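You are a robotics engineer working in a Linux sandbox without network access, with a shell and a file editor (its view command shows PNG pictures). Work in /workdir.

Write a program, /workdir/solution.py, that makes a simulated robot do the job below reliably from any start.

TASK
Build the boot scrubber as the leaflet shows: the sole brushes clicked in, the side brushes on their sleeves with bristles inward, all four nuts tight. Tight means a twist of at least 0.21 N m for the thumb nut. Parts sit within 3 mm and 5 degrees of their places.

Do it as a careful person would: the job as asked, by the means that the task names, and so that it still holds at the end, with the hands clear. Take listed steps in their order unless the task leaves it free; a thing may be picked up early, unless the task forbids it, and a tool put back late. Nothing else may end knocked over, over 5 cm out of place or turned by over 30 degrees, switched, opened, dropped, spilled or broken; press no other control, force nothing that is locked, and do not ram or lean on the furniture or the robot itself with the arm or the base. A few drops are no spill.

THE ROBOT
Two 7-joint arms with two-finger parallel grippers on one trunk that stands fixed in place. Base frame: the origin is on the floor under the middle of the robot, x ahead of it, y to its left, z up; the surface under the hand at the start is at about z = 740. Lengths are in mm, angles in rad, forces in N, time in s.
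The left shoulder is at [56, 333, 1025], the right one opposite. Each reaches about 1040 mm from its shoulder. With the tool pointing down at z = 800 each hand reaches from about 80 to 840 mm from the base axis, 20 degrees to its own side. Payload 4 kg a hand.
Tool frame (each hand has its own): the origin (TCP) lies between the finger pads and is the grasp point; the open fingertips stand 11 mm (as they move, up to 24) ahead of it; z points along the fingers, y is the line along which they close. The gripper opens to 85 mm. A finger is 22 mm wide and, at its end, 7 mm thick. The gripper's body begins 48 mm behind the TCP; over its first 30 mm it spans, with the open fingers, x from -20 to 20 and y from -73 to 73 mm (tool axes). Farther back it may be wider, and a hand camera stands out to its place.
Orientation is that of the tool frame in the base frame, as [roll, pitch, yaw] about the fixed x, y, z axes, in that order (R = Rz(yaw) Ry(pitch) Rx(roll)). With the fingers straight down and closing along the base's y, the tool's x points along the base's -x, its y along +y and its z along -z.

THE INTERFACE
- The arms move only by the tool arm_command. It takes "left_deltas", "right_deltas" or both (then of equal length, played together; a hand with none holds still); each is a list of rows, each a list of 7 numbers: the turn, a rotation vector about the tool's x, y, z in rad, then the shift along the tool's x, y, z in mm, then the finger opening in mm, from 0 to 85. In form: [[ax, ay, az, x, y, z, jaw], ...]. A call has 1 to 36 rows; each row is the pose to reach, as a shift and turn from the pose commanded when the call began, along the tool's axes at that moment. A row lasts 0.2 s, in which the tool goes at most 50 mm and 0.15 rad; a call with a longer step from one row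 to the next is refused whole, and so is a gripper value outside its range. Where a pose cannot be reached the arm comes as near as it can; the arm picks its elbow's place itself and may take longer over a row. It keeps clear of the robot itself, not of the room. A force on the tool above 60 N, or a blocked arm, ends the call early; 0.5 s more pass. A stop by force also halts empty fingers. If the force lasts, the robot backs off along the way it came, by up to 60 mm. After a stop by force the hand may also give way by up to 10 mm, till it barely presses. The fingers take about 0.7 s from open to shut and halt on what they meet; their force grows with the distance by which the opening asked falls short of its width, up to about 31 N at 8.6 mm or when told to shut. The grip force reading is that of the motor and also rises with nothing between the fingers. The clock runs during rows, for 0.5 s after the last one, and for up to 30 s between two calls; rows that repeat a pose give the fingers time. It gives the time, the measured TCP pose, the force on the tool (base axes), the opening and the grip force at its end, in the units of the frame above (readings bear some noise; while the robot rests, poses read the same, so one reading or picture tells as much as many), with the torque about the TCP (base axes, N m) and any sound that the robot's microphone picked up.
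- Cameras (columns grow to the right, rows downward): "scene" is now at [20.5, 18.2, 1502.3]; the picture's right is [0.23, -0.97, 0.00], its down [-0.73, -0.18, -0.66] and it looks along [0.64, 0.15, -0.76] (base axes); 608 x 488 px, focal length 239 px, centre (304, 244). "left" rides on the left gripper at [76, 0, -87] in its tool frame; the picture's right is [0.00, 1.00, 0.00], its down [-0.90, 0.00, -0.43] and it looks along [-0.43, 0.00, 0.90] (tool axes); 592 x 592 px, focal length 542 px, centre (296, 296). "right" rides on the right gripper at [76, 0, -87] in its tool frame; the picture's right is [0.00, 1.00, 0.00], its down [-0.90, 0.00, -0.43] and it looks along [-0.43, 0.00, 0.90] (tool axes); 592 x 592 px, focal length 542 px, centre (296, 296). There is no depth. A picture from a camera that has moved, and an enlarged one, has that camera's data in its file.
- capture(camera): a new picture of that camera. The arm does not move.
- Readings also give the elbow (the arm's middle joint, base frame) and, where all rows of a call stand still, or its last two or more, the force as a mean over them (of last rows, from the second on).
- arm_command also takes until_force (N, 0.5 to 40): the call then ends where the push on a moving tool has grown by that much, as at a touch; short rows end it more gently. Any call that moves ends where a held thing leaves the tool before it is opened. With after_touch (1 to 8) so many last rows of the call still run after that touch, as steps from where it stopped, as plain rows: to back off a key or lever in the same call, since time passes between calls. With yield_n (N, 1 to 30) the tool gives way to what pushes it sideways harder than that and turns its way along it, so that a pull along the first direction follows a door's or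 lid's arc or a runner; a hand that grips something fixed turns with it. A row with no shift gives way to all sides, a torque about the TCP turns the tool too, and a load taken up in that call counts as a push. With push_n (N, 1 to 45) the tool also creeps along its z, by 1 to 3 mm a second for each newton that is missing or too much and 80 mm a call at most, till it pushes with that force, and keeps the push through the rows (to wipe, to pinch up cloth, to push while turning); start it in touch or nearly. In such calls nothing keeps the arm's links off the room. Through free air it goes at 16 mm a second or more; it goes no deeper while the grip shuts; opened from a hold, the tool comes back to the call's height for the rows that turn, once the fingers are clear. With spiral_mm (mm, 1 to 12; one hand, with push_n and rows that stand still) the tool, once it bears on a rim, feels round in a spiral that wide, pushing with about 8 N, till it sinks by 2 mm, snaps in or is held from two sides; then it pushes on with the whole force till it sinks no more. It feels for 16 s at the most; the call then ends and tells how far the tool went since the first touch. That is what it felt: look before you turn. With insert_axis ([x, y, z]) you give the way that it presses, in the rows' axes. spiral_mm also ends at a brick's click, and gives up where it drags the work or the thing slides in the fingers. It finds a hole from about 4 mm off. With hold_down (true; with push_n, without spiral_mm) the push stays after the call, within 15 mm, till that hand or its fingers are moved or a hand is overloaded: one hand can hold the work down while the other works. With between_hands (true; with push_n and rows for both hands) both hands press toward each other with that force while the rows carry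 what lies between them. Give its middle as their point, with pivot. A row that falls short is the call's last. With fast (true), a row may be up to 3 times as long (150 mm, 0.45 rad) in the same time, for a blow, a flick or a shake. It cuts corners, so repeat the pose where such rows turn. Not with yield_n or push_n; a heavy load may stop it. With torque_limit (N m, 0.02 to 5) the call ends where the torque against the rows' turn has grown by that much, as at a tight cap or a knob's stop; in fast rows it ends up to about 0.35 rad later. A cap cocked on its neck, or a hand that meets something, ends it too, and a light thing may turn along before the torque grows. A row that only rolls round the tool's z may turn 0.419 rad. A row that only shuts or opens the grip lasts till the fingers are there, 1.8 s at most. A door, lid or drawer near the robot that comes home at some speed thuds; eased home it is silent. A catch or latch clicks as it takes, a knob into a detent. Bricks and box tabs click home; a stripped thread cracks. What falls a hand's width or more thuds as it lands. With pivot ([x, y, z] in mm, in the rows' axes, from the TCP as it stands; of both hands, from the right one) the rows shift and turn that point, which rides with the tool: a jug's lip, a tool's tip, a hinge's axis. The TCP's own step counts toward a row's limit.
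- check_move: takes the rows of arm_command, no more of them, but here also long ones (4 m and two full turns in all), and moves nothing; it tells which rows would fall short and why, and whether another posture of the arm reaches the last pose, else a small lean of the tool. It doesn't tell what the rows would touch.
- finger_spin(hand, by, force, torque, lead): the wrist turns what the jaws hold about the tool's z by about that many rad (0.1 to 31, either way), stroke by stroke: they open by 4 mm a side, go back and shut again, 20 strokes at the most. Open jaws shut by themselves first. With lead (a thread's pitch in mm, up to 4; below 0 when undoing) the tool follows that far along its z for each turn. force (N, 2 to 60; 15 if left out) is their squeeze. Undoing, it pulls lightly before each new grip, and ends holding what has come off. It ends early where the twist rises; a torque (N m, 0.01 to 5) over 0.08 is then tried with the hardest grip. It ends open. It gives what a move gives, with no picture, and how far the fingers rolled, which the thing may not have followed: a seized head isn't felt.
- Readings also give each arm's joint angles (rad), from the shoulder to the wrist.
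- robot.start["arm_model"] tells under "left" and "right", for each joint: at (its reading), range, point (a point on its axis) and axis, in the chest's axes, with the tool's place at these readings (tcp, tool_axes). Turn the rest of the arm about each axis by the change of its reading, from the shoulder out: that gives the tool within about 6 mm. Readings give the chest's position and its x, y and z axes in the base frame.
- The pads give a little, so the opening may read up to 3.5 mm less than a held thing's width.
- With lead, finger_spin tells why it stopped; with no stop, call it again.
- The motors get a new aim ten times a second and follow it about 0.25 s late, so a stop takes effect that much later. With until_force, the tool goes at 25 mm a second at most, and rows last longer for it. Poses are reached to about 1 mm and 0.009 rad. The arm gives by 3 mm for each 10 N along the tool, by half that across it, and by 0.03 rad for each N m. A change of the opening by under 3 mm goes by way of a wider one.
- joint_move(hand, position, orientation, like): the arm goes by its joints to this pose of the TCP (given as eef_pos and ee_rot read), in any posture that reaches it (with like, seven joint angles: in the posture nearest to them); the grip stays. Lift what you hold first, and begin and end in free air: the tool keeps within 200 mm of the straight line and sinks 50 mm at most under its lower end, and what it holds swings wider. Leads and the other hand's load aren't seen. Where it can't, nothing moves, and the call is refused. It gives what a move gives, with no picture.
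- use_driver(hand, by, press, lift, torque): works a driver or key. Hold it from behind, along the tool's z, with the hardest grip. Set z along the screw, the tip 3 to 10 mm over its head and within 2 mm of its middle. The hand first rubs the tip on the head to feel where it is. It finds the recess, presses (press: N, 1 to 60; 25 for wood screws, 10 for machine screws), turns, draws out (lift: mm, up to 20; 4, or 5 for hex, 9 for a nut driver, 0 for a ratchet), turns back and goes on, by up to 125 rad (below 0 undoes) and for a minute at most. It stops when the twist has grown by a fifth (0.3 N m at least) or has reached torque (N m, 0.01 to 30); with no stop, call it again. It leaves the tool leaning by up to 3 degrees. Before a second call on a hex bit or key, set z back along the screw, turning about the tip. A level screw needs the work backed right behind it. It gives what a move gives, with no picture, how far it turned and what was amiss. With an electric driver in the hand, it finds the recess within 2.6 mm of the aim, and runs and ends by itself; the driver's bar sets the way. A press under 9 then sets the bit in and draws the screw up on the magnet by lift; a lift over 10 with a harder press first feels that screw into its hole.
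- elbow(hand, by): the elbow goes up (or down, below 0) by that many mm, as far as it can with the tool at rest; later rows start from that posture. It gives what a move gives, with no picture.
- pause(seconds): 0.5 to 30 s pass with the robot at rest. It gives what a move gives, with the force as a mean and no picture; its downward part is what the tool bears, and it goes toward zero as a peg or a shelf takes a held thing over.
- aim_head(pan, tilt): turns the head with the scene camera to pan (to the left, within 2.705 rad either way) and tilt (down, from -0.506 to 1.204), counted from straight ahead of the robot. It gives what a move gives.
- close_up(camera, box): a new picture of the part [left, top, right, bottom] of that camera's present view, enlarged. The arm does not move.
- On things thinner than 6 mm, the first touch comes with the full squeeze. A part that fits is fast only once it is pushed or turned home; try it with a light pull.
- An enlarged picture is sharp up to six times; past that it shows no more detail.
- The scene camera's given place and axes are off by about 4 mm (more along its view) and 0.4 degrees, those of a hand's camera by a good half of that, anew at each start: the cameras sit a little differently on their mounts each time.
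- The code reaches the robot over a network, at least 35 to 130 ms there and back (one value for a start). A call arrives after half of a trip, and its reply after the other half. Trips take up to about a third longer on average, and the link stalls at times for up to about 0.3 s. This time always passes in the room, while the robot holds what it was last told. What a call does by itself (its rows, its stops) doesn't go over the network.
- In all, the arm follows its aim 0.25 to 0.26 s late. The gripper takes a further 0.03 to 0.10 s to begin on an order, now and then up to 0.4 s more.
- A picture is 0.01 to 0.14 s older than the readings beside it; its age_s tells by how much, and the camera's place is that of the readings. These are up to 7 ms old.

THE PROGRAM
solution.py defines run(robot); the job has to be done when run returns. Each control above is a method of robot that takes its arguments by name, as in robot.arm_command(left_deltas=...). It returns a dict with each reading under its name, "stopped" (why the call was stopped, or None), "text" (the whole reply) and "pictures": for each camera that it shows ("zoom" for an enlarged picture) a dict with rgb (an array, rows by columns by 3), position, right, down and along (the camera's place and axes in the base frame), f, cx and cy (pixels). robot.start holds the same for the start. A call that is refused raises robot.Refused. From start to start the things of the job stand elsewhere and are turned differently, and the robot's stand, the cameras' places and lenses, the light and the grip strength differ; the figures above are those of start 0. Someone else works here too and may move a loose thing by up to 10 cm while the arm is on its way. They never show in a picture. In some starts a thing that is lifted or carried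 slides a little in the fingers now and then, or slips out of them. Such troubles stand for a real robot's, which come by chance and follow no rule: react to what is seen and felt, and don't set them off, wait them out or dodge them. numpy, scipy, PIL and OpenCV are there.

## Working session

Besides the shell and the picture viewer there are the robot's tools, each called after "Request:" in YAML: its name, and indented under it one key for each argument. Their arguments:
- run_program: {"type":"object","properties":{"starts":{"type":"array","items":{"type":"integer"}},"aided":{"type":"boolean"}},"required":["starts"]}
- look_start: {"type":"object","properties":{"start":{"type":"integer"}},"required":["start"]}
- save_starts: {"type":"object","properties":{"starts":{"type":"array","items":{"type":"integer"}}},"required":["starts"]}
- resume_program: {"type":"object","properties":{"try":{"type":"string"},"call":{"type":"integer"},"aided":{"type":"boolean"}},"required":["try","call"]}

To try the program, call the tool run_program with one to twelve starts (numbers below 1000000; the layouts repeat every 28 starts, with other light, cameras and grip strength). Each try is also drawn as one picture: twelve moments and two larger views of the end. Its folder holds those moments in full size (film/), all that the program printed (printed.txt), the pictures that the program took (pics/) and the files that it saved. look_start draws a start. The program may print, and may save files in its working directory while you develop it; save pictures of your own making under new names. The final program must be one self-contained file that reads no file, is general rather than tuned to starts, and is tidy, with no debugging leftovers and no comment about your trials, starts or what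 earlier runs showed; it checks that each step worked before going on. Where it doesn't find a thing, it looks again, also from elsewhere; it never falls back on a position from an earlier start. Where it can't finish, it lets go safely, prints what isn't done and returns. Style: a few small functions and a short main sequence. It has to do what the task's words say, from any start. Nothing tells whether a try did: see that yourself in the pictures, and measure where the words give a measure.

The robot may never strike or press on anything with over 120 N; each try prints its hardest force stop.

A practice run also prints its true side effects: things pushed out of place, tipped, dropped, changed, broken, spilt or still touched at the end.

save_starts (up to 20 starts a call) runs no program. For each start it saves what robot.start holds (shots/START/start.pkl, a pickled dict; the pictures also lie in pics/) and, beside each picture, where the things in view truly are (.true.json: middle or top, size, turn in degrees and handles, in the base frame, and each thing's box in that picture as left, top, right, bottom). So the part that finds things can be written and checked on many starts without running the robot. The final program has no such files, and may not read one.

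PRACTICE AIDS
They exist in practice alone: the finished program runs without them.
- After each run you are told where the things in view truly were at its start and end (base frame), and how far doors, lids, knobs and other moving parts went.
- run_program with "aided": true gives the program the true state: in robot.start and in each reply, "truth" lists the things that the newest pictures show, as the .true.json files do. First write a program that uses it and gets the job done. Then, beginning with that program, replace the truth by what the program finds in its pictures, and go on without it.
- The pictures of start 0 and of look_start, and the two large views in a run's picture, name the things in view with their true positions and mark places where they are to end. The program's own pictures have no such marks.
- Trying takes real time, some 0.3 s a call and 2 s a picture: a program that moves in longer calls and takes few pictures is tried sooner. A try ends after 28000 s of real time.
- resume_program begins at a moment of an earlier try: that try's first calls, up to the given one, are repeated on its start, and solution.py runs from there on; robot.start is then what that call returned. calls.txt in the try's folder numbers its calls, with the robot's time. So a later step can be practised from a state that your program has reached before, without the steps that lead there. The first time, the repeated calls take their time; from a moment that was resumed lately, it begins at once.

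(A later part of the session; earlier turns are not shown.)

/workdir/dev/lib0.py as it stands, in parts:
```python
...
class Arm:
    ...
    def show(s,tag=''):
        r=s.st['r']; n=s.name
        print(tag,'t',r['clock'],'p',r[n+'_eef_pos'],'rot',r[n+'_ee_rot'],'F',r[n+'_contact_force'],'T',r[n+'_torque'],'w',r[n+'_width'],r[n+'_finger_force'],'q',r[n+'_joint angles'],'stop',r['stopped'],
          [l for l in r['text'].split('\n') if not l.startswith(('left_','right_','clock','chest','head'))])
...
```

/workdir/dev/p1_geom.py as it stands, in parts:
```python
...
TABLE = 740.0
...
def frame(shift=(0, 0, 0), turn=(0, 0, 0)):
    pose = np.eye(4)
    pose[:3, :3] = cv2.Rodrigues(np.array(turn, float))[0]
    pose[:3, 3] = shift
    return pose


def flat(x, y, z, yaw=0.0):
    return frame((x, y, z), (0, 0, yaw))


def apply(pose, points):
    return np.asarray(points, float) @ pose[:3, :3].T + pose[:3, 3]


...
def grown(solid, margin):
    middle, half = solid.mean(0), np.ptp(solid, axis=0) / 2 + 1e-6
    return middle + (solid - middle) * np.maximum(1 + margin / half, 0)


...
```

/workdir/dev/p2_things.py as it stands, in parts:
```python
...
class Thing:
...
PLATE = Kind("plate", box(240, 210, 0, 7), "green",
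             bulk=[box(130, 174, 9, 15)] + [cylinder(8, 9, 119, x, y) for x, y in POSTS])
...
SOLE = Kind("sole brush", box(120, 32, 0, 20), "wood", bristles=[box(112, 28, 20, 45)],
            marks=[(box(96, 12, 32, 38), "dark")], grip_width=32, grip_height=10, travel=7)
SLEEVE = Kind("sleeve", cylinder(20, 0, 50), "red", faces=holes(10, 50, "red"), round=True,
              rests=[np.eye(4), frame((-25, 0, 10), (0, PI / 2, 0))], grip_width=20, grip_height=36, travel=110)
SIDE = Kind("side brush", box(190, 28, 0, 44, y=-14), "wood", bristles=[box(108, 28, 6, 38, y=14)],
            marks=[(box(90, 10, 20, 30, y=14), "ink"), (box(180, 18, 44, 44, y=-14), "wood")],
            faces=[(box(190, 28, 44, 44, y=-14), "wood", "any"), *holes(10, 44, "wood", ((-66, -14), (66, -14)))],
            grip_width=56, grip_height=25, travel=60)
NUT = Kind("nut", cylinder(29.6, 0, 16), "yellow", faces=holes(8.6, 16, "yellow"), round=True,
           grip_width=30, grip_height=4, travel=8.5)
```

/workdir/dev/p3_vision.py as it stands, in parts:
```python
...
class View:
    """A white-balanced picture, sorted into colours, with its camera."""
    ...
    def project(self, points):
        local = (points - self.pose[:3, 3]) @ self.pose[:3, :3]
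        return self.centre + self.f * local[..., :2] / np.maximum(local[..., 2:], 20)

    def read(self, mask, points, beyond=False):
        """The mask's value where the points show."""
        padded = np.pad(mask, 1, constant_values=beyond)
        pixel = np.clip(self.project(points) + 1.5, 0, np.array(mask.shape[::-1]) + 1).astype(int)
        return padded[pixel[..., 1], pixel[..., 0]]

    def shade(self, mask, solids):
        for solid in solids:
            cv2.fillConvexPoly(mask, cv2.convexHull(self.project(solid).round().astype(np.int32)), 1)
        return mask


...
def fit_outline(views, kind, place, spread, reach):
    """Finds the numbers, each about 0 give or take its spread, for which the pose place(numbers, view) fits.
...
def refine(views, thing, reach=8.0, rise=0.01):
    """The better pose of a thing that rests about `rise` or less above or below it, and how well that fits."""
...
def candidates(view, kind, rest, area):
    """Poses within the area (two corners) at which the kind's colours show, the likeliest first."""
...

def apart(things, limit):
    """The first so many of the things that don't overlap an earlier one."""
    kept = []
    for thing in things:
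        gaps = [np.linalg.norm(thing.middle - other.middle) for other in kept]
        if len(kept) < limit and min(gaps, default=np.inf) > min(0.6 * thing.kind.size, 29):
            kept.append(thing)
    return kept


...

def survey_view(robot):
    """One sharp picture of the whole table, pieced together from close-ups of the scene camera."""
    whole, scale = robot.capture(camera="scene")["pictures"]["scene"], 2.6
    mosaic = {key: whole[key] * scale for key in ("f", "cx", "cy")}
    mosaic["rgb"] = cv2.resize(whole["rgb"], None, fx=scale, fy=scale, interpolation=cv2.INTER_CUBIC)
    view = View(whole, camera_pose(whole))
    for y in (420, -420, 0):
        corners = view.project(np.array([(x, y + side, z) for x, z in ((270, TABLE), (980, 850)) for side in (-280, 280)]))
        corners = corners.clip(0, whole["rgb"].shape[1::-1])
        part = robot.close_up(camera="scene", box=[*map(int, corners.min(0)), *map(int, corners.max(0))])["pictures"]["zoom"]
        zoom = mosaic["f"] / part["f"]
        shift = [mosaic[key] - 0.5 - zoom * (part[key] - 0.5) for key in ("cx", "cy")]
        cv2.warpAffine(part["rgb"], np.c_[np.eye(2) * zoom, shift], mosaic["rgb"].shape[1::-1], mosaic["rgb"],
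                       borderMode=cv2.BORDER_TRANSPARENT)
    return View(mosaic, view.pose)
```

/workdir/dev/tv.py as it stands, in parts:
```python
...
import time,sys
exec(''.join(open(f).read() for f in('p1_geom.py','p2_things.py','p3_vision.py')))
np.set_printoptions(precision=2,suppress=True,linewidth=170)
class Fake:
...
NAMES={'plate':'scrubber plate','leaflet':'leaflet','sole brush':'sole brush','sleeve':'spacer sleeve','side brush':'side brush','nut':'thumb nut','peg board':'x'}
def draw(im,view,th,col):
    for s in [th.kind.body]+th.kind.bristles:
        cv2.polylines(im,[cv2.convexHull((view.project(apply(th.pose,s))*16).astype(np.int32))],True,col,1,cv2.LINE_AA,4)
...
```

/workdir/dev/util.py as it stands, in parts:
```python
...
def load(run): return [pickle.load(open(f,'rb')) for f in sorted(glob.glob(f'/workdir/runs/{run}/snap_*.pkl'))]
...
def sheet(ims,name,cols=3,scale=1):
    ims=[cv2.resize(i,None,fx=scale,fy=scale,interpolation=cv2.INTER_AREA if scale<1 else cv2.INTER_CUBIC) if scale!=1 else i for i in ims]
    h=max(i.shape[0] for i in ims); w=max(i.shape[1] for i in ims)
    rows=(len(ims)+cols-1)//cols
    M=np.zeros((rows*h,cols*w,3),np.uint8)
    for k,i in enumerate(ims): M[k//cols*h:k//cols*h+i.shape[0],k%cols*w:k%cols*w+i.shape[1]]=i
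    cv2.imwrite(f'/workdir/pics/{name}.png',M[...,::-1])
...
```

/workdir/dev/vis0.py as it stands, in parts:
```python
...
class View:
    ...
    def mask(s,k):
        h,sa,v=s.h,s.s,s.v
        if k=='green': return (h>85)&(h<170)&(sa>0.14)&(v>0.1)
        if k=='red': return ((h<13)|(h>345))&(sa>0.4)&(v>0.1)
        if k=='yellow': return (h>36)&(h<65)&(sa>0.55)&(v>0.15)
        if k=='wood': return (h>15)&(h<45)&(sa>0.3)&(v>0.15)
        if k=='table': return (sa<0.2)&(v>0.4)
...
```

```bash
cd /workdir/dev && python - <<'E'
s=open('p3_vision.py').read()
a=s.index('    def read(self'); b=s.index('    def shade')
s=s[:a]+'''    def read(self, mask, points, beyond=False):
        """The mask's value where the points show."""
        column, row = np.moveaxis(np.floor(self.project(points) + 0.5).astype(int), -1, 0)
        within = (column >= 0) & (row >= 0) & (column < mask.shape[1]) & (row < mask.shape[0])
        return np.where(within, mask[row * within, column * within], beyond)

'''+s[b:]
a=s.index('def apart'); b=s.index('def survey_view')
s=s[:a]+'''def apart(view, things, limit):
    """The first so many of the things that don't lie over an earlier one in the picture."""
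    kept, taken = [], view.hidden.copy()
    middles = np.array([thing.middle for thing in things]).reshape(-1, 3)
    while len(kept) < limit and len(free := np.flatnonzero(view.read(taken, middles, 1) == 0)):
        kept.append(things[free[0]])
        view.shade(taken, [apply(kept[-1].pose, grown(kept[-1].kind.body, 1))])
    return kept


def detect(view, kind, area, count):
    """Up to so many things of a kind in a picture, the surest first."""
    fits = [refine([view], thing, rise=1.5)
            for rest in kind.rests for thing in apart(view, candidates(view, kind, rest, area), count + 3)]
    fits.sort(key=lambda fit: -fit[1])
    DEBUG[:] = fits
    return apart(view, [Thing(kind, pose) for pose, support in fits if support > 0.62], count)
DEBUG = []


'''+s[b:]
open('p3_vision.py','w').write(s)
E
python tv.py | cut -c1-110
cat > th.py <<'E'
from tv import *
def calibrate(views,plate):
    def place(n,view): return view.pose@frame(n[3:6],n[6:])@np.linalg.inv(view.pose)@plate@flat(n[0],n[1],0,n[2])
    n,sup=fit_outline(views,PLATE,place,np.array([15,15,.05,2,2,2,.005,.005,.005]),15)
    return plate@flat(n[0],n[1],0,n[2]),np.linalg.inv(frame(n[3:6],n[6:])),sup,n
ims=[]
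for st in (4,7,13,17,20,26):
    S=load(f'008_start{st}'); view=survey_view(Fake(S))
    p=detect(view,PLATE,((250,-720),(1050,720)),1)[0].pose; p[2,3]=TABLE
    for cam in('left','right'):
        V=[View(s['pic'],s['tool']@s['mount']) for s in S if s['tag']=='cal' and s['cam']==cam]
        pl,fix,sup,n=calibrate(V,p)
        print(st,cam,len(V),pl[:2,3],np.degrees(np.arctan2(pl[1,0],pl[0,0])).round(2),round(sup,2),n[3:6],np.degrees(n[6:]))
        for s in S:
            if s['tag']!='part' or s['cam']!=cam: continue
            t=s['target']; kind=[k for k in (SOLE,SLEEVE,SIDE,NUT) if NAMES[k.name]==t['name']][0]
            v=View(s['pic'],s['tool']@s['mount']@fix); c=np.array(t['centre'][:2]); t0=time.time()
            F=detect(v,kind,(c-60,c+60),1); im=s['pic']['rgb'].copy()
            if F:
                pose,sup=refine([v],F[0],3,rise=3)
                print('    ',kind.name,apply(pose,(0,0,25) if kind is SLEEVE else (0,0,0))[:2]-c,pose[2,3].round(1),round(sup,2),[round(float(d[1]),2) for d in DEBUG],round(time.time()-t0,1))
                draw(im,v,Thing(kind,pose),(0,0,255))
            else: print('    ',kind.name,'NONE',[round(float(d[1]),2) for d in DEBUG]); ims.append(im)
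if ims: sheet(ims,'b',4,0.6)
E
python th.py
```

```text
4 plate 0.8s 0.97/6*
4 leaflet 2.8s 0.98/9*
4 peg board 0.9s 0.99/-1* 0.48/-1 0.24/-1 0.18/-1
4 side brush 3.3s 0.99/3* 0.98/3* 0.62/567 0.44/398 0.39/556
4 sole brush 2.1s 1.00/6* 1.00/5* 0.92/4*
4 sleeve 2.3s 1.00/5* 1.00/5* 1.00/7* 0.98/6* 0.55/14L 0.42/5L 0.42/5L 0.42/6L
4 nut 1.8s 0.97/9* 0.97/9* 0.95/9* 0.88/11* 0.55/210 0.38/246
7 plate 0.7s 0.99/11*
7 leaflet 4.3s 0.99/8*
7 peg board 1.3s 0.87/-1* 0.50/-1 0.50/-1 0.20/-1
7 side brush 3.5s 1.00/9* 0.99/9* 0.47/560 0.32/38 0.26/562
7 sole brush 1.8s 0.97/3* 0.96/4* 0.94/5*
7 sleeve 2.3s 1.00/4* 1.00/3* 1.00/3* 1.00/3* 0.47/9L 0.47/11L 0.45/7L
7 nut 1.4s 0.95/7* 0.88/7* 0.85/6* 0.80/8*
13 plate 0.7s 0.96/9*
13 leaflet 3.6s 0.98/15*
13 peg board 1.0s 0.88/-1* 0.46/-1 0.30/-1 0.18/-1
13 side brush 3.3s 0.99/9* 0.90/10* 0.58/602 0.44/591 0.32/26
13 sole brush 2.0s 1.00/12* 1.00/11* 0.96/11*
13 sleeve 2.1s 1.00/13* 1.00/11* 1.00/11* 0.68/13*L 0.65/19L 0.48/12L 0.48/13L
13 nut 1.2s 0.98/11* 0.98/13* 0.90/12* 0.88/12*
17 plate 0.8s 1.00/4*
17 leaflet 4.2s 1.00/16*
17 peg board 1.2s 0.67/-1* 0.51/-1 0.51/-1 0.28/-1
17 side brush 2.7s 1.00/4* 0.99/4* 0.32/15 0.28/612
17 sole brush 1.8s 1.00/5* 1.00/5* 1.00/7*
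17 sleeve 2.1s 1.00/5* 1.00/7* 1.00/7* 0.98/6* 0.45/7L 0.43/6L 0.42/8L 0.42/8L
17 nut 1.0s 0.95/5* 0.93/4* 0.90/4* 0.85/4*
20 plate 0.5s 0.99/13*
20 leaflet 2.4s 0.96/3*
20 peg board 0.9s 0.97/-1* 0.50/-1 0.44/-1 0.31/-1
20 side brush 2.9s 0.99/11* 0.61/34 0.49/625 0.43/617 0.39/3
20 sole brush 1.9s 1.00/9* 0.90/10* 0.90/8*
20 sleeve 2.4s 1.00/10* 1.00/7* 0.97/10* 0.97/10* 0.47/9L 0.45/13L 0.43/8L 0.43/13L
20 nut 2.0s 1.00/6* 1.00/6* 0.93/5* 0.92/6* 0.40/250 0.37/188 0.33/203
26 plate 0.5s 0.97/9*
26 leaflet 2.3s 0.96/12*
26 peg board 0.8s 0.94/-1* 0.53/-1 0.45/-1 0.19/-1
26 side brush 2.6s 0.99/4* 0.98/3* 0.56/585 0.52/319 0.43/584
26 sole brush 1.5s 1.00/4* 0.96/5* 0.96/4*
26 sleeve 1.7s 1.00/5* 1.00/2* 1.00/6* 0.73/2*L 0.57/16L 0.45/10L 0.45/6L
26 nut 1.1s 0.95/9* 0.95/11* 0.92/9* 0.88/10*
4 left 4 [688.01  12.95] -116.28 0.94 [-0.58  1.66 -1.3 ] [ 0.06 -0.06  0.05]
     sleeve [-0.59  1.01] 739.1 0.86 [0.89] 0.2
     sleeve [ 1.68 -0.33] 739.7 0.8 [0.8, 0.61, 0.4] 0.3
     sleeve [ 0.42 -0.78] 739.4 0.81 [0.86] 0.2
     sole brush [1.9  0.25] 739.9 1.0 [1.0] 0.2
     sole brush [ 1.11 -1.03] 741.1 0.6 [0.64, 0.0] 0.2
4 right 4 [687.96  14.93] -115.68 0.93 [-1.13 -0.38  1.24] [-0.02 -0.23  0.18]
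     side brush [-0.29  0.29] 739.6 1.0 [1.0, 0.37] 0.4
     side brush [0.51 0.06] 739.5 0.98 [0.98, 0.44] 0.4
7 left 4 [497.89 -29.69] 90.1 0.94 [-0.44 -0.83 -5.67] [ 0.   -0.11  0.  ]
     sleeve [1.55 0.81] 733.4 0.99 [0.99, 0.92] 0.2
     sleeve [-50.36 -69.4 ] 734.9 0.84 [0.82, 0.81] 0.3
     sleeve [-0.96 -0.86] 736.0 0.77 [0.74] 0.2
     sleeve [0.86 1.39] 735.5 0.86 [0.92] 0.1
     sole brush [ 0.04 -0.36] 736.8 1.0 [1.0] 0.1
     sole brush [-0.13 -0.37] 737.0 1.0 [1.0, 0.4] 0.2
     sole brush [-0.23  0.21] 737.2 0.98 [1.0] 0.1
7 right 4 [497.95 -29.58] 90.35 0.86 [-1.67  0.26  2.  ] [ 0.08 -0.02 -0.08]
     side brush [ 0.53 -0.26] 739.6 0.99 [0.99, 0.19] 0.4
     side brush [0.45 0.17] 739.4 0.96 [0.96, 0.47] 0.3
13 left 4 [486.88  52.79] -92.53 0.93 [-1.66 -2.49  0.83] [-0.29  0.19 -0.28]
     sleeve [0.93 1.04] 735.3 0.99 [0.99] 0.2
     sleeve [-0.78 -1.52] 736.0 0.78 [0.78] 0.2
     sleeve [ 1.1 -0.7] 735.3 0.8 [0.82] 0.2
     sole brush [-0.81 -0.17] 737.4 1.0 [1.0] 0.1
     sole brush [0.03 0.46] 736.7 1.0 [1.0] 0.1
     sole brush [ 0.55 -0.43] 737.4 1.0 [1.0] 0.1
13 right 4 [486.6   52.79] -92.03 0.91 [ 0.8  -0.63 -1.59] [ 0.2  -0.08  0.06]
     side brush [0.5  0.34] 739.2 1.0 [1.0] 0.2
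     side brush [-0.33 -0.42] 739.4 1.0 [1.0] 0.2
17 left 4 [547.59  19.83] -91.34 0.93 [-1.07  0.86 -0.52] [-0.08  0.35 -1.3 ]
     sleeve [-1.7   2.17] 735.8 0.87 [0.91] 0.1
     sleeve [-39.62  37.84] 736.1 0.79 [0.77, 0.66] 0.2
     sleeve [-1.4 -1.4] 737.3 0.78 [0.77, 0.36] 0.2
     sleeve [-1.13  0.7 ] 736.7 0.79 [0.79, 0.58] 0.2
     sole brush [0.23 0.51] 737.4 0.98 [0.98] 0.1
     sole brush [-0.55 -0.1 ] 738.0 1.0 [1.0] 0.1
17 right 4 [547.99  20.1 ] -90.33 0.87 [-2.03  1.76 -4.65] [ 0.01  0.18 -0.12]
     side brush [ 0.57 -1.04] 739.1 0.99 [0.99, 0.47] 0.3
     side brush [-0.67 -0.15] 739.2 0.99 [0.99] 0.2
20 left 4 [527.07 -45.16] -2.69 0.92 [ 2.57  1.52 -2.92] [-0.02 -0.06  0.48]
     sleeve [-0.67 -0.08] 744.8 0.82 [0.81, 0.56] 0.2
     sleeve [0.35 1.43] 735.8 0.88 [0.93] 0.1
     sleeve [-0.88 -0.61] 737.1 0.78 [0.79] 0.1
     sleeve [-0.57 -1.01] 744.4 0.82 [0.81] 0.1
     sole brush [-0.71  0.14] 737.4 0.99 [0.99] 0.1
     sole brush [-0.28  0.33] 737.0 1.0 [1.0] 0.1
20 right 4 [526.92 -44.8 ] -2.85 0.94 [-2.12  0.1  -0.77] [ 0.2  -0.15  0.11]
     side brush [-0.1   0.17] 739.6 0.99 [0.99] 0.2
     side brush [-0.39 -0.05] 739.6 0.96 [0.97, 0.49] 0.3
26 left 4 [707.6  -82.89] -169.01 0.88 [ 2.54  0.68 -3.03] [ 0.1  -0.07  0.14]
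     sleeve [-1.13  0.33] 736.4 0.79 [0.78] 0.1
     sleeve [ 1.17 -1.6 ] 735.2 0.83 [0.93] 0.1
     sleeve [-1.74 -0.13] 742.0 0.83 [0.83] 0.1
     sole brush [ 0.11 -0.33] 738.4 1.0 [1.0] 0.1
     sole brush [0.69 0.81] 737.4 1.0 [1.0] 0.1
     sole brush [-0.56  0.69] 735.2 1.0 [1.0] 0.1
26 right 4 [707.53 -82.89] -169.72 0.93 [ 4.18 -2.32  1.06] [-0.06  0.32 -0.81]
     side brush [0.01 0.62] 739.3 0.96 [0.96] 0.2
     side brush [ 0.01 -0.04] 739.1 1.0 [1.0] 0.2
```

```bash
cd /workdir/dev && cat > t.py <<'E'
from util import *
A=load('006_start0'); B=load('007_start0')
def crop(s,x,y,w,h,k): return cv2.resize(s['pic']['rgb'][y:y+h,x:x+w],None,fx=k,fy=k,interpolation=cv2.INTER_CUBIC)
ims=[crop(A[2],195,110,210,210,3),crop(A[8],195,265,210,210,3),crop(B[4],45,40,210,210,3),crop(B[5],185,290,210,210,3)]
S=load('008_start26'); P=[s for s in S if s['tag']=='part']
ims+=[crop(P[5],380,420,210,170,3),crop(P[2],90,380,140,140,4.5)]
sheet(ims,'a',3)
E
python t.py
```

```text
(no output)
```

View /workdir/pics/a.png

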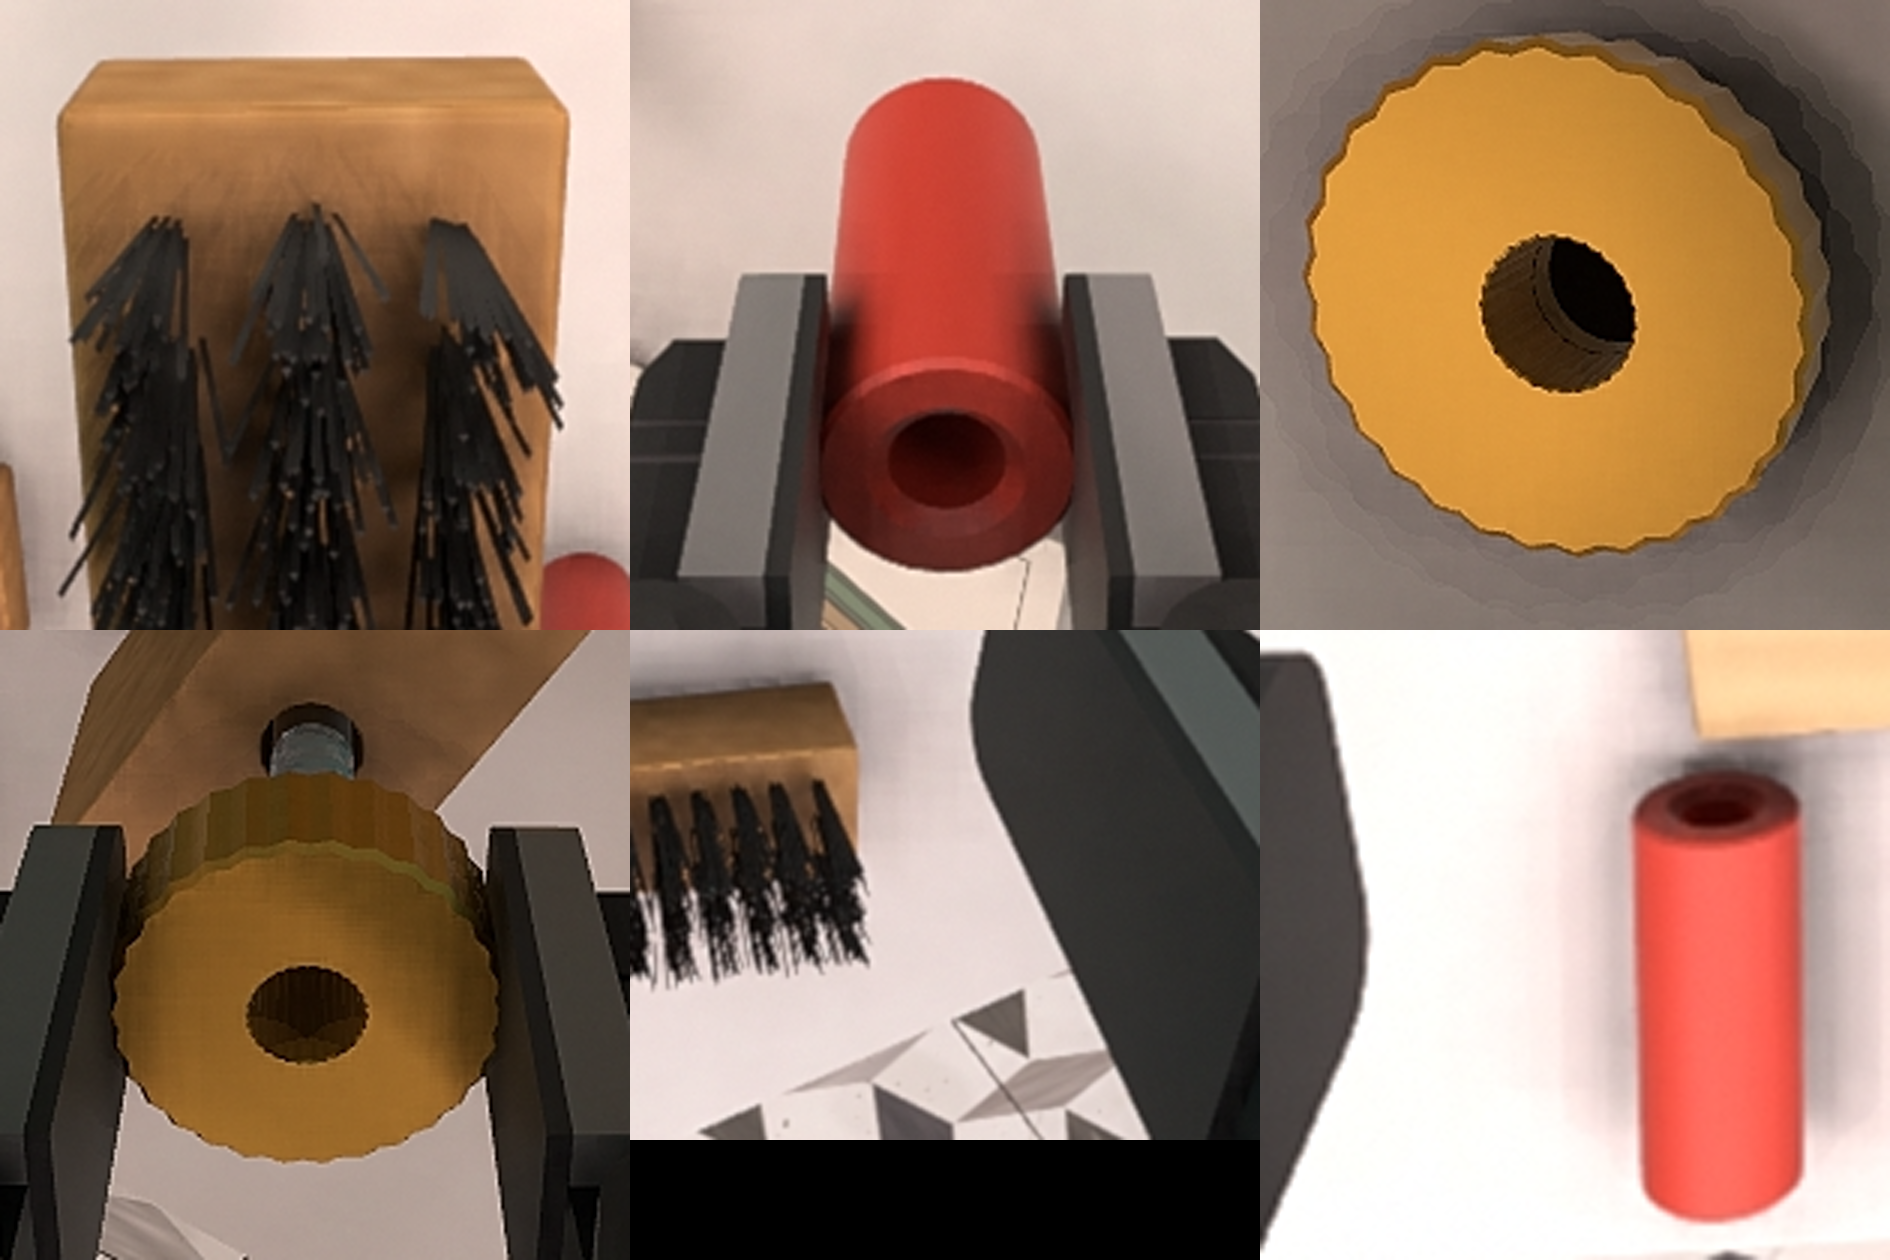

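```bash
cd /workdir/dev && grep -h "park" ../runs/008_start{7,13,20}/printed.txt | head -8; cat ../runs/007_start0/printed.txt | cut -c1-420 | tail -32; python - <<'E'
import pickle
s=pickle.load(open('/workdir/shots/0/start.pkl','rb'))
print(s['arm_model']); print(s['text'][:300])
E
```

```text
park [329.5, 539.0, 1101.5] [-0.541, 0.065, 0.134, 1.614, -0.009, 1.463, 1.813]
park [329.2, -542.2, 1102.7] [-0.412, 0.065, 0.284, 1.611, -0.023, 1.466, 1.84]
park [331.3, 544.3, 1099.0] [-0.408, 0.077, 0.291, 1.611, -0.024, 1.461, 1.845]
park [331.4, -540.8, 1101.1] [-1.587, 0.18, -1.089, 1.583, 0.157, 1.47, 1.637]
park [329.9, 539.8, 1099.8] [-0.136, 0.063, 0.574, 1.63, -0.035, 1.457, 1.861]
park [331.2, -540.8, 1103.0] [-0.625, 0.073, 0.047, 1.599, -0.005, 1.471, 1.812]
park [328.3, 539.6, 1099.2] [0.052, 0.059, 0.785, 1.642, -0.051, 1.454, 1.881]
park [328.7, -540.9, 1097.7] [-0.463, 0.063, 0.229, 1.628, -0.019, 1.449, 1.834]
ins2 t 55.5 p [436.1, -22.5, 835.5] rot [-3.138, 0.003, -2.141] F [0.4, 1.0, 0.7] T [-0.02, 0.0, -0.04] w 7.7 31.0 ["stopped in row 3 (left hand): the force on the tool changed by as much as was asked; the commanded pose now lies on the row's line, as far along as the tool got"]
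{'name': 'side brush', 'centre': [447.0, -302.0, 762.0], 'size': [190.0, 56.0, 44.0], 'yaw': 0.0, 'tilt': 0, 'foot_top_z': [740.0, 784.0]}
grip t 72.1 p [446.8, -301.7, 784.4] rot [-3.14, -0.005, -0.005] F [0.0, 0.5, 1.3] T [0.01, 0.13, -0.01] w 56.1 30.5 []
over t 80.8 p [502.1, -6.0, 910.7] rot [3.14, -0.004, 0.024] F [0.3, 0.2, -1.6] T [0.04, 0.01, 0.0] w 56.1 30.1 []
ins t 82.9 p [501.2, -6.9, 890.1] rot [-3.138, 0.004, 0.026] F [0.0, 0.7, -1.5] T [0.01, 0.03, 0.02] w 56.1 30.6 []
ins t 85.9 p [502.0, -5.5, 847.5] rot [-3.138, 0.0, 0.026] F [-0.9, -0.5, 0.0] T [-0.02, -0.1, -0.04] w 56.1 30.3 ["stopped in row 11 (right hand): the force on the tool changed by as much as was asked; the commanded pose now lies on the row's line, as far along as the tool got"]
open t 87.5 p [501.4, -6.1, 847.3] rot [-3.14, 0.0, 0.026] F [0.1, 0.2, 0.5] T [0.03, 0.02, 0.01] w 66.3 0.1 []
{'name': 'thumb nut', 'centre': [651.0, 15.0, 748.0], 'size': [30.0, 29.0, 16.0], 'yaw': -16.0, 'tilt': 0, 'foot_top_z': [740.0, 756.0]}
grip t 96.7 p [650.7, 15.0, 767.2] rot [-3.142, -0.003, 0.642] F [-0.8, 0.0, 0.6] T [0.02, 0.01, -0.01] w 30.1 31.0 []
over t 103.9 p [435.8, -22.0, 892.2] rot [3.141, 0.003, 0.642] F [0.0, -0.8, 0.4] T [-0.04, 0.0, 0.04] w 30.1 30.6 []
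touch t 107.0 p [436.4, -22.0, 877.6] rot [3.141, 0.005, 0.642] F [-1.1, -1.1, 0.1] T [-0.01, 0.0, -0.03] w 30.1 30.7 ["stopped in row 12 (right hand): the force on the tool changed by as much as was asked; the commanded pose now lies on the row's line, as far along as the tool got"]
spin t 129.8 p [437.0, -21.6, 876.6] rot [3.14, -0.002, -2.522] F [-0.3, 0.6, -0.4] T [0.01, -0.01, 0.02] w 45.1 0.1 ['fingers rolled: 6.301', 'strokes: 3']
spin t 189.4 p [436.6, -22.2, 874.7] rot [3.135, 0.005, -2.876] F [-0.1, 0.3, -0.3] T [-0.02, 0.0, 0.01] w 45.1 0.0 ['fingers rolled: 12.915', 'strokes: 5']
spin t 249.2 p [436.2, -22.1, 872.1] rot [-3.14, 0.004, -2.88] F [-0.2, -0.9, -0.3] T [0.0, 0.01, 0.02] w 45.1 0.0 ['fingers rolled: 12.566', 'strokes: 5']
spin t 297.9 p [436.9, -22.2, 871.5] rot [-3.14, 0.0, -0.114] F [1.0, -1.2, -0.2] T [0.03, -0.04, -0.01] w 45.1 0.1 ['fingers rolled: 6.493', 'strokes: 5', 'stopped: the twist at the wrist rose to the torque asked for']
-3.255592653589793 [0.719, 0.597, 0.058, 1.63, -0.042, 0.915, -0.759]
{'name': 'thumb nut', 'centre': [436.0, -22.0, 851.0], 'size': [30.0, 29.0, 16.0], 'yaw': -43.0, 'tilt': 0, 'foot_top_z': [843.0, 859.0]}
{'name': 'thumb nut', 'centre': [684.0, 71.0, 748.0], 'size': [30.0, 29.0, 16.0], 'yaw': -142.0, 'tilt': 0, 'foot_top_z': [740.0, 756.0]}
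grip t 311.1 p [678.1, 67.9, 782.8] rot [-3.14, -0.01, 0.628] F [0.2, 0.8, 1.2] T [-0.01, 0.0, 0.04] w 0.0 25.4 []
over t 318.7 p [568.4, -19.1, 892.2] rot [3.138, -0.002, 0.644] F [0.0, -0.1, 0.9] T [-0.01, -0.01, 0.01] w 0.0 24.4 []
touch t 321.1 p [568.4, -19.1, 882.9] rot [3.14, -0.002, 0.644] F [-0.1, -0.3, 0.2] T [0.0, 0.03, 0.02] w 0.0 24.6 ["stopped in row 8 (right hand): the force on the tool changed by as much as was asked; the commanded pose now lies on the row's line, as far along as the tool got"]
spiral t 338.4 p [567.2, -22.8, 882.6] rot [3.14, -0.012, 0.644] F [1.8, 1.8, 6.6] T [0.09, 0.01, 0.01] w 0.0 25.1 ['the right tool went since the first touch: [-0.8, -3.6, 0.0]']
spin t 340.5 p [566.8, -23.0, 882.6] rot [-3.14, -0.005, 0.644] F [1.2, 0.5, 2.3] T [0.02, -0.03, -0.02] w 0.0 25.3 ['fingers rolled: 0.0', 'strokes: 0', 'stopped: the jaws are shut, and hold nothing']
spin t 342.7 p [566.8, -23.0, 882.7] rot [-3.14, -0.003, 0.644] F [0.3, -0.2, 0.2] T [-0.02, -0.01, -0.01] w 0.0 25.3 ['fingers rolled: 0.0', 'strokes: 0', 'stopped: the jaws are shut, and hold nothing']
spin t 344.8 p [566.8, -23.0, 882.7] rot [-3.14, -0.003, 0.644] F [-0.1, -0.1, 0.2] T [0.01, -0.02, 0.01] w 0.0 25.0 ['fingers rolled: 0.0', 'strokes: 0', 'stopped: the jaws are shut, and hold nothing']
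spin t 346.9 p [566.8, -23.0, 882.7] rot [-3.14, -0.003, 0.644] F [0.9, 0.1, -0.8] T [-0.02, -0.01, -0.02] w 0.0 25.1 ['fingers rolled: 0.0', 'strokes: 0', 'stopped: the jaws are shut, and hold nothing']
spin t 348.9 p [566.8, -23.0, 882.7] rot [-3.14, -0.003, 0.644] F [-0.1, -0.3, 0.4] T [0.04, 0.02, 0.0] w 0.0 25.1 ['fingers rolled: 0.0', 'strokes: 0', 'stopped: the jaws are shut, and hold nothing']
spin t 351.0 p [566.8, -23.0, 882.7] rot [-3.14, -0.003, 0.644] F [0.7, 0.3, 0.4] T [0.02, 0.01, 0.0] w 0.0 24.5 ['fingers rolled: 0.0', 'strokes: 0', 'stopped: the jaws are shut, and hold nothing']
-2.497587875632151 [0.578, 0.803, 0.075, 1.175, -0.061, 1.162, 0.141]
{'name': 'thumb nut', 'centre': [436.0, -22.0, 851.0], 'size': [30.0, 29.0, 16.0], 'yaw': -43.0, 'tilt': 0, 'foot_top_z': [843.0, 859.0]}
post t 367.1 p [430.9, 161.7, 810.9] rot [3.141, -0.012, -0.003] F [-6.4, 1.9, 23.8] T [1.62, -0.05, 0.24] w 7.7 30.1 ['stops so far: 1, the hardest at 60 N']
drag t 370.7 p [440.4, 216.1, 810.9] rot [3.126, -0.021, -0.012] F [-1.9, -25.2, 50.4] T [-0.18, 0.71, -0.08] w 7.7 30.5 ['stops so far: 1, the hardest at 60 N']
{'left': {'at': [-0.97843, 0.56479, -1.55579, 1.62106, 0.56601, 1.51896, 2.53352], 'range': [[-3.05433, 3.05433], [-2.19911, 2.19911], [-3.05433, 3.05433], [0.03491, 2.53073], [-3.05433, 3.05433], [-2.04204, 2.04204], [-3.05433, 3.05433]], 'point': [[60.0, 330.0, -128.4], [55.5, 333.0, 0.0], [113.1, 430.0, 177.7], [173.1, 518.9, 358.8], [341.1, 395.6, 351.7], [428.0, 335.2, 346.4], [428.1, 335.0, 178.9]], 'axis': [[0.0, 0.0, -1.0], [-0.8296, 0.5584, 0.0], [0.2988, 0.444, 0.8447], [0.4592, 0.7091, -0.5351], [0.8205, -0.5695, -0.0505], [0.5702, 0.8215, 0.0005], [0.0014, -0.0004, -1.0]], 'slides': [False, False, False, False, False, False, False], 'tcp': [428.3,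 334.9, 36.9], 'tool_axes': [[-1.0, -0.0012, -0.0014], [-0.0012, 1.0, -0.0004], [0.0014, -0.0004, -1.0]]}, 'right': {'at': [0.63809, 0.30404, -0.15115, 1.48929, 0.04625, 1.35158, 2.34956], 'range': [[-3.05433, 3.05433], [-2.19911, 2.19911], [-3.05433, 3.05433], [0.03491, 2.53073], [-3.05433, 3.05433], [-2.04204, 2.04204], [-3.05433, 3.05433]], 'point': [[60.0, -330.0, -128.4], [63.2, -334.3, 0.0], [117.6, -301.9, 200.7], [163.7, -259.9, 401.7], [302.0, -110.5, 356.7], [374.5, -36.8, 333.7], [374.4, -36.6, 166.3]], 'axis': [[0.0, 0.0, 1.0], [-0.5957, 0.8032, 0.0], [-0.2405, -0.1783, -0.9541], [-0.7043, 0.7085, 0.0451], [-0.6853, -0.695, 0.2174], [-0.7121, 0.7021, 0.0], [-0.0001, 0.0, 1.0]], 'slides': [False, False, False, False, False, False, False], 'tcp': [374.4, -36.6, 24.2], 'tool_axes': [[-1.0, -0.0004, -0.0001], [-0.0004, 1.0, 0.0], [0.0001, 0.0, -1.0]]}}
clock: 0.0
left_eef_pos: [428.0, 335.2, 1061.6]
left_ee_rot: [-3.141, 0.002, -3.14]
left_contact_force: [0.0, 0.3, 0.7]
left_torque: [0.01, 0.0, -0.02]
left_width: 85.3
left_finger_force: 0.1
left_joint angles: [-0.979, 0.565, -1.555, 1.621, 0.565, 1.518, 2.534]
left_elbow: [173.1, 517.5, 1383.8]
ri
```

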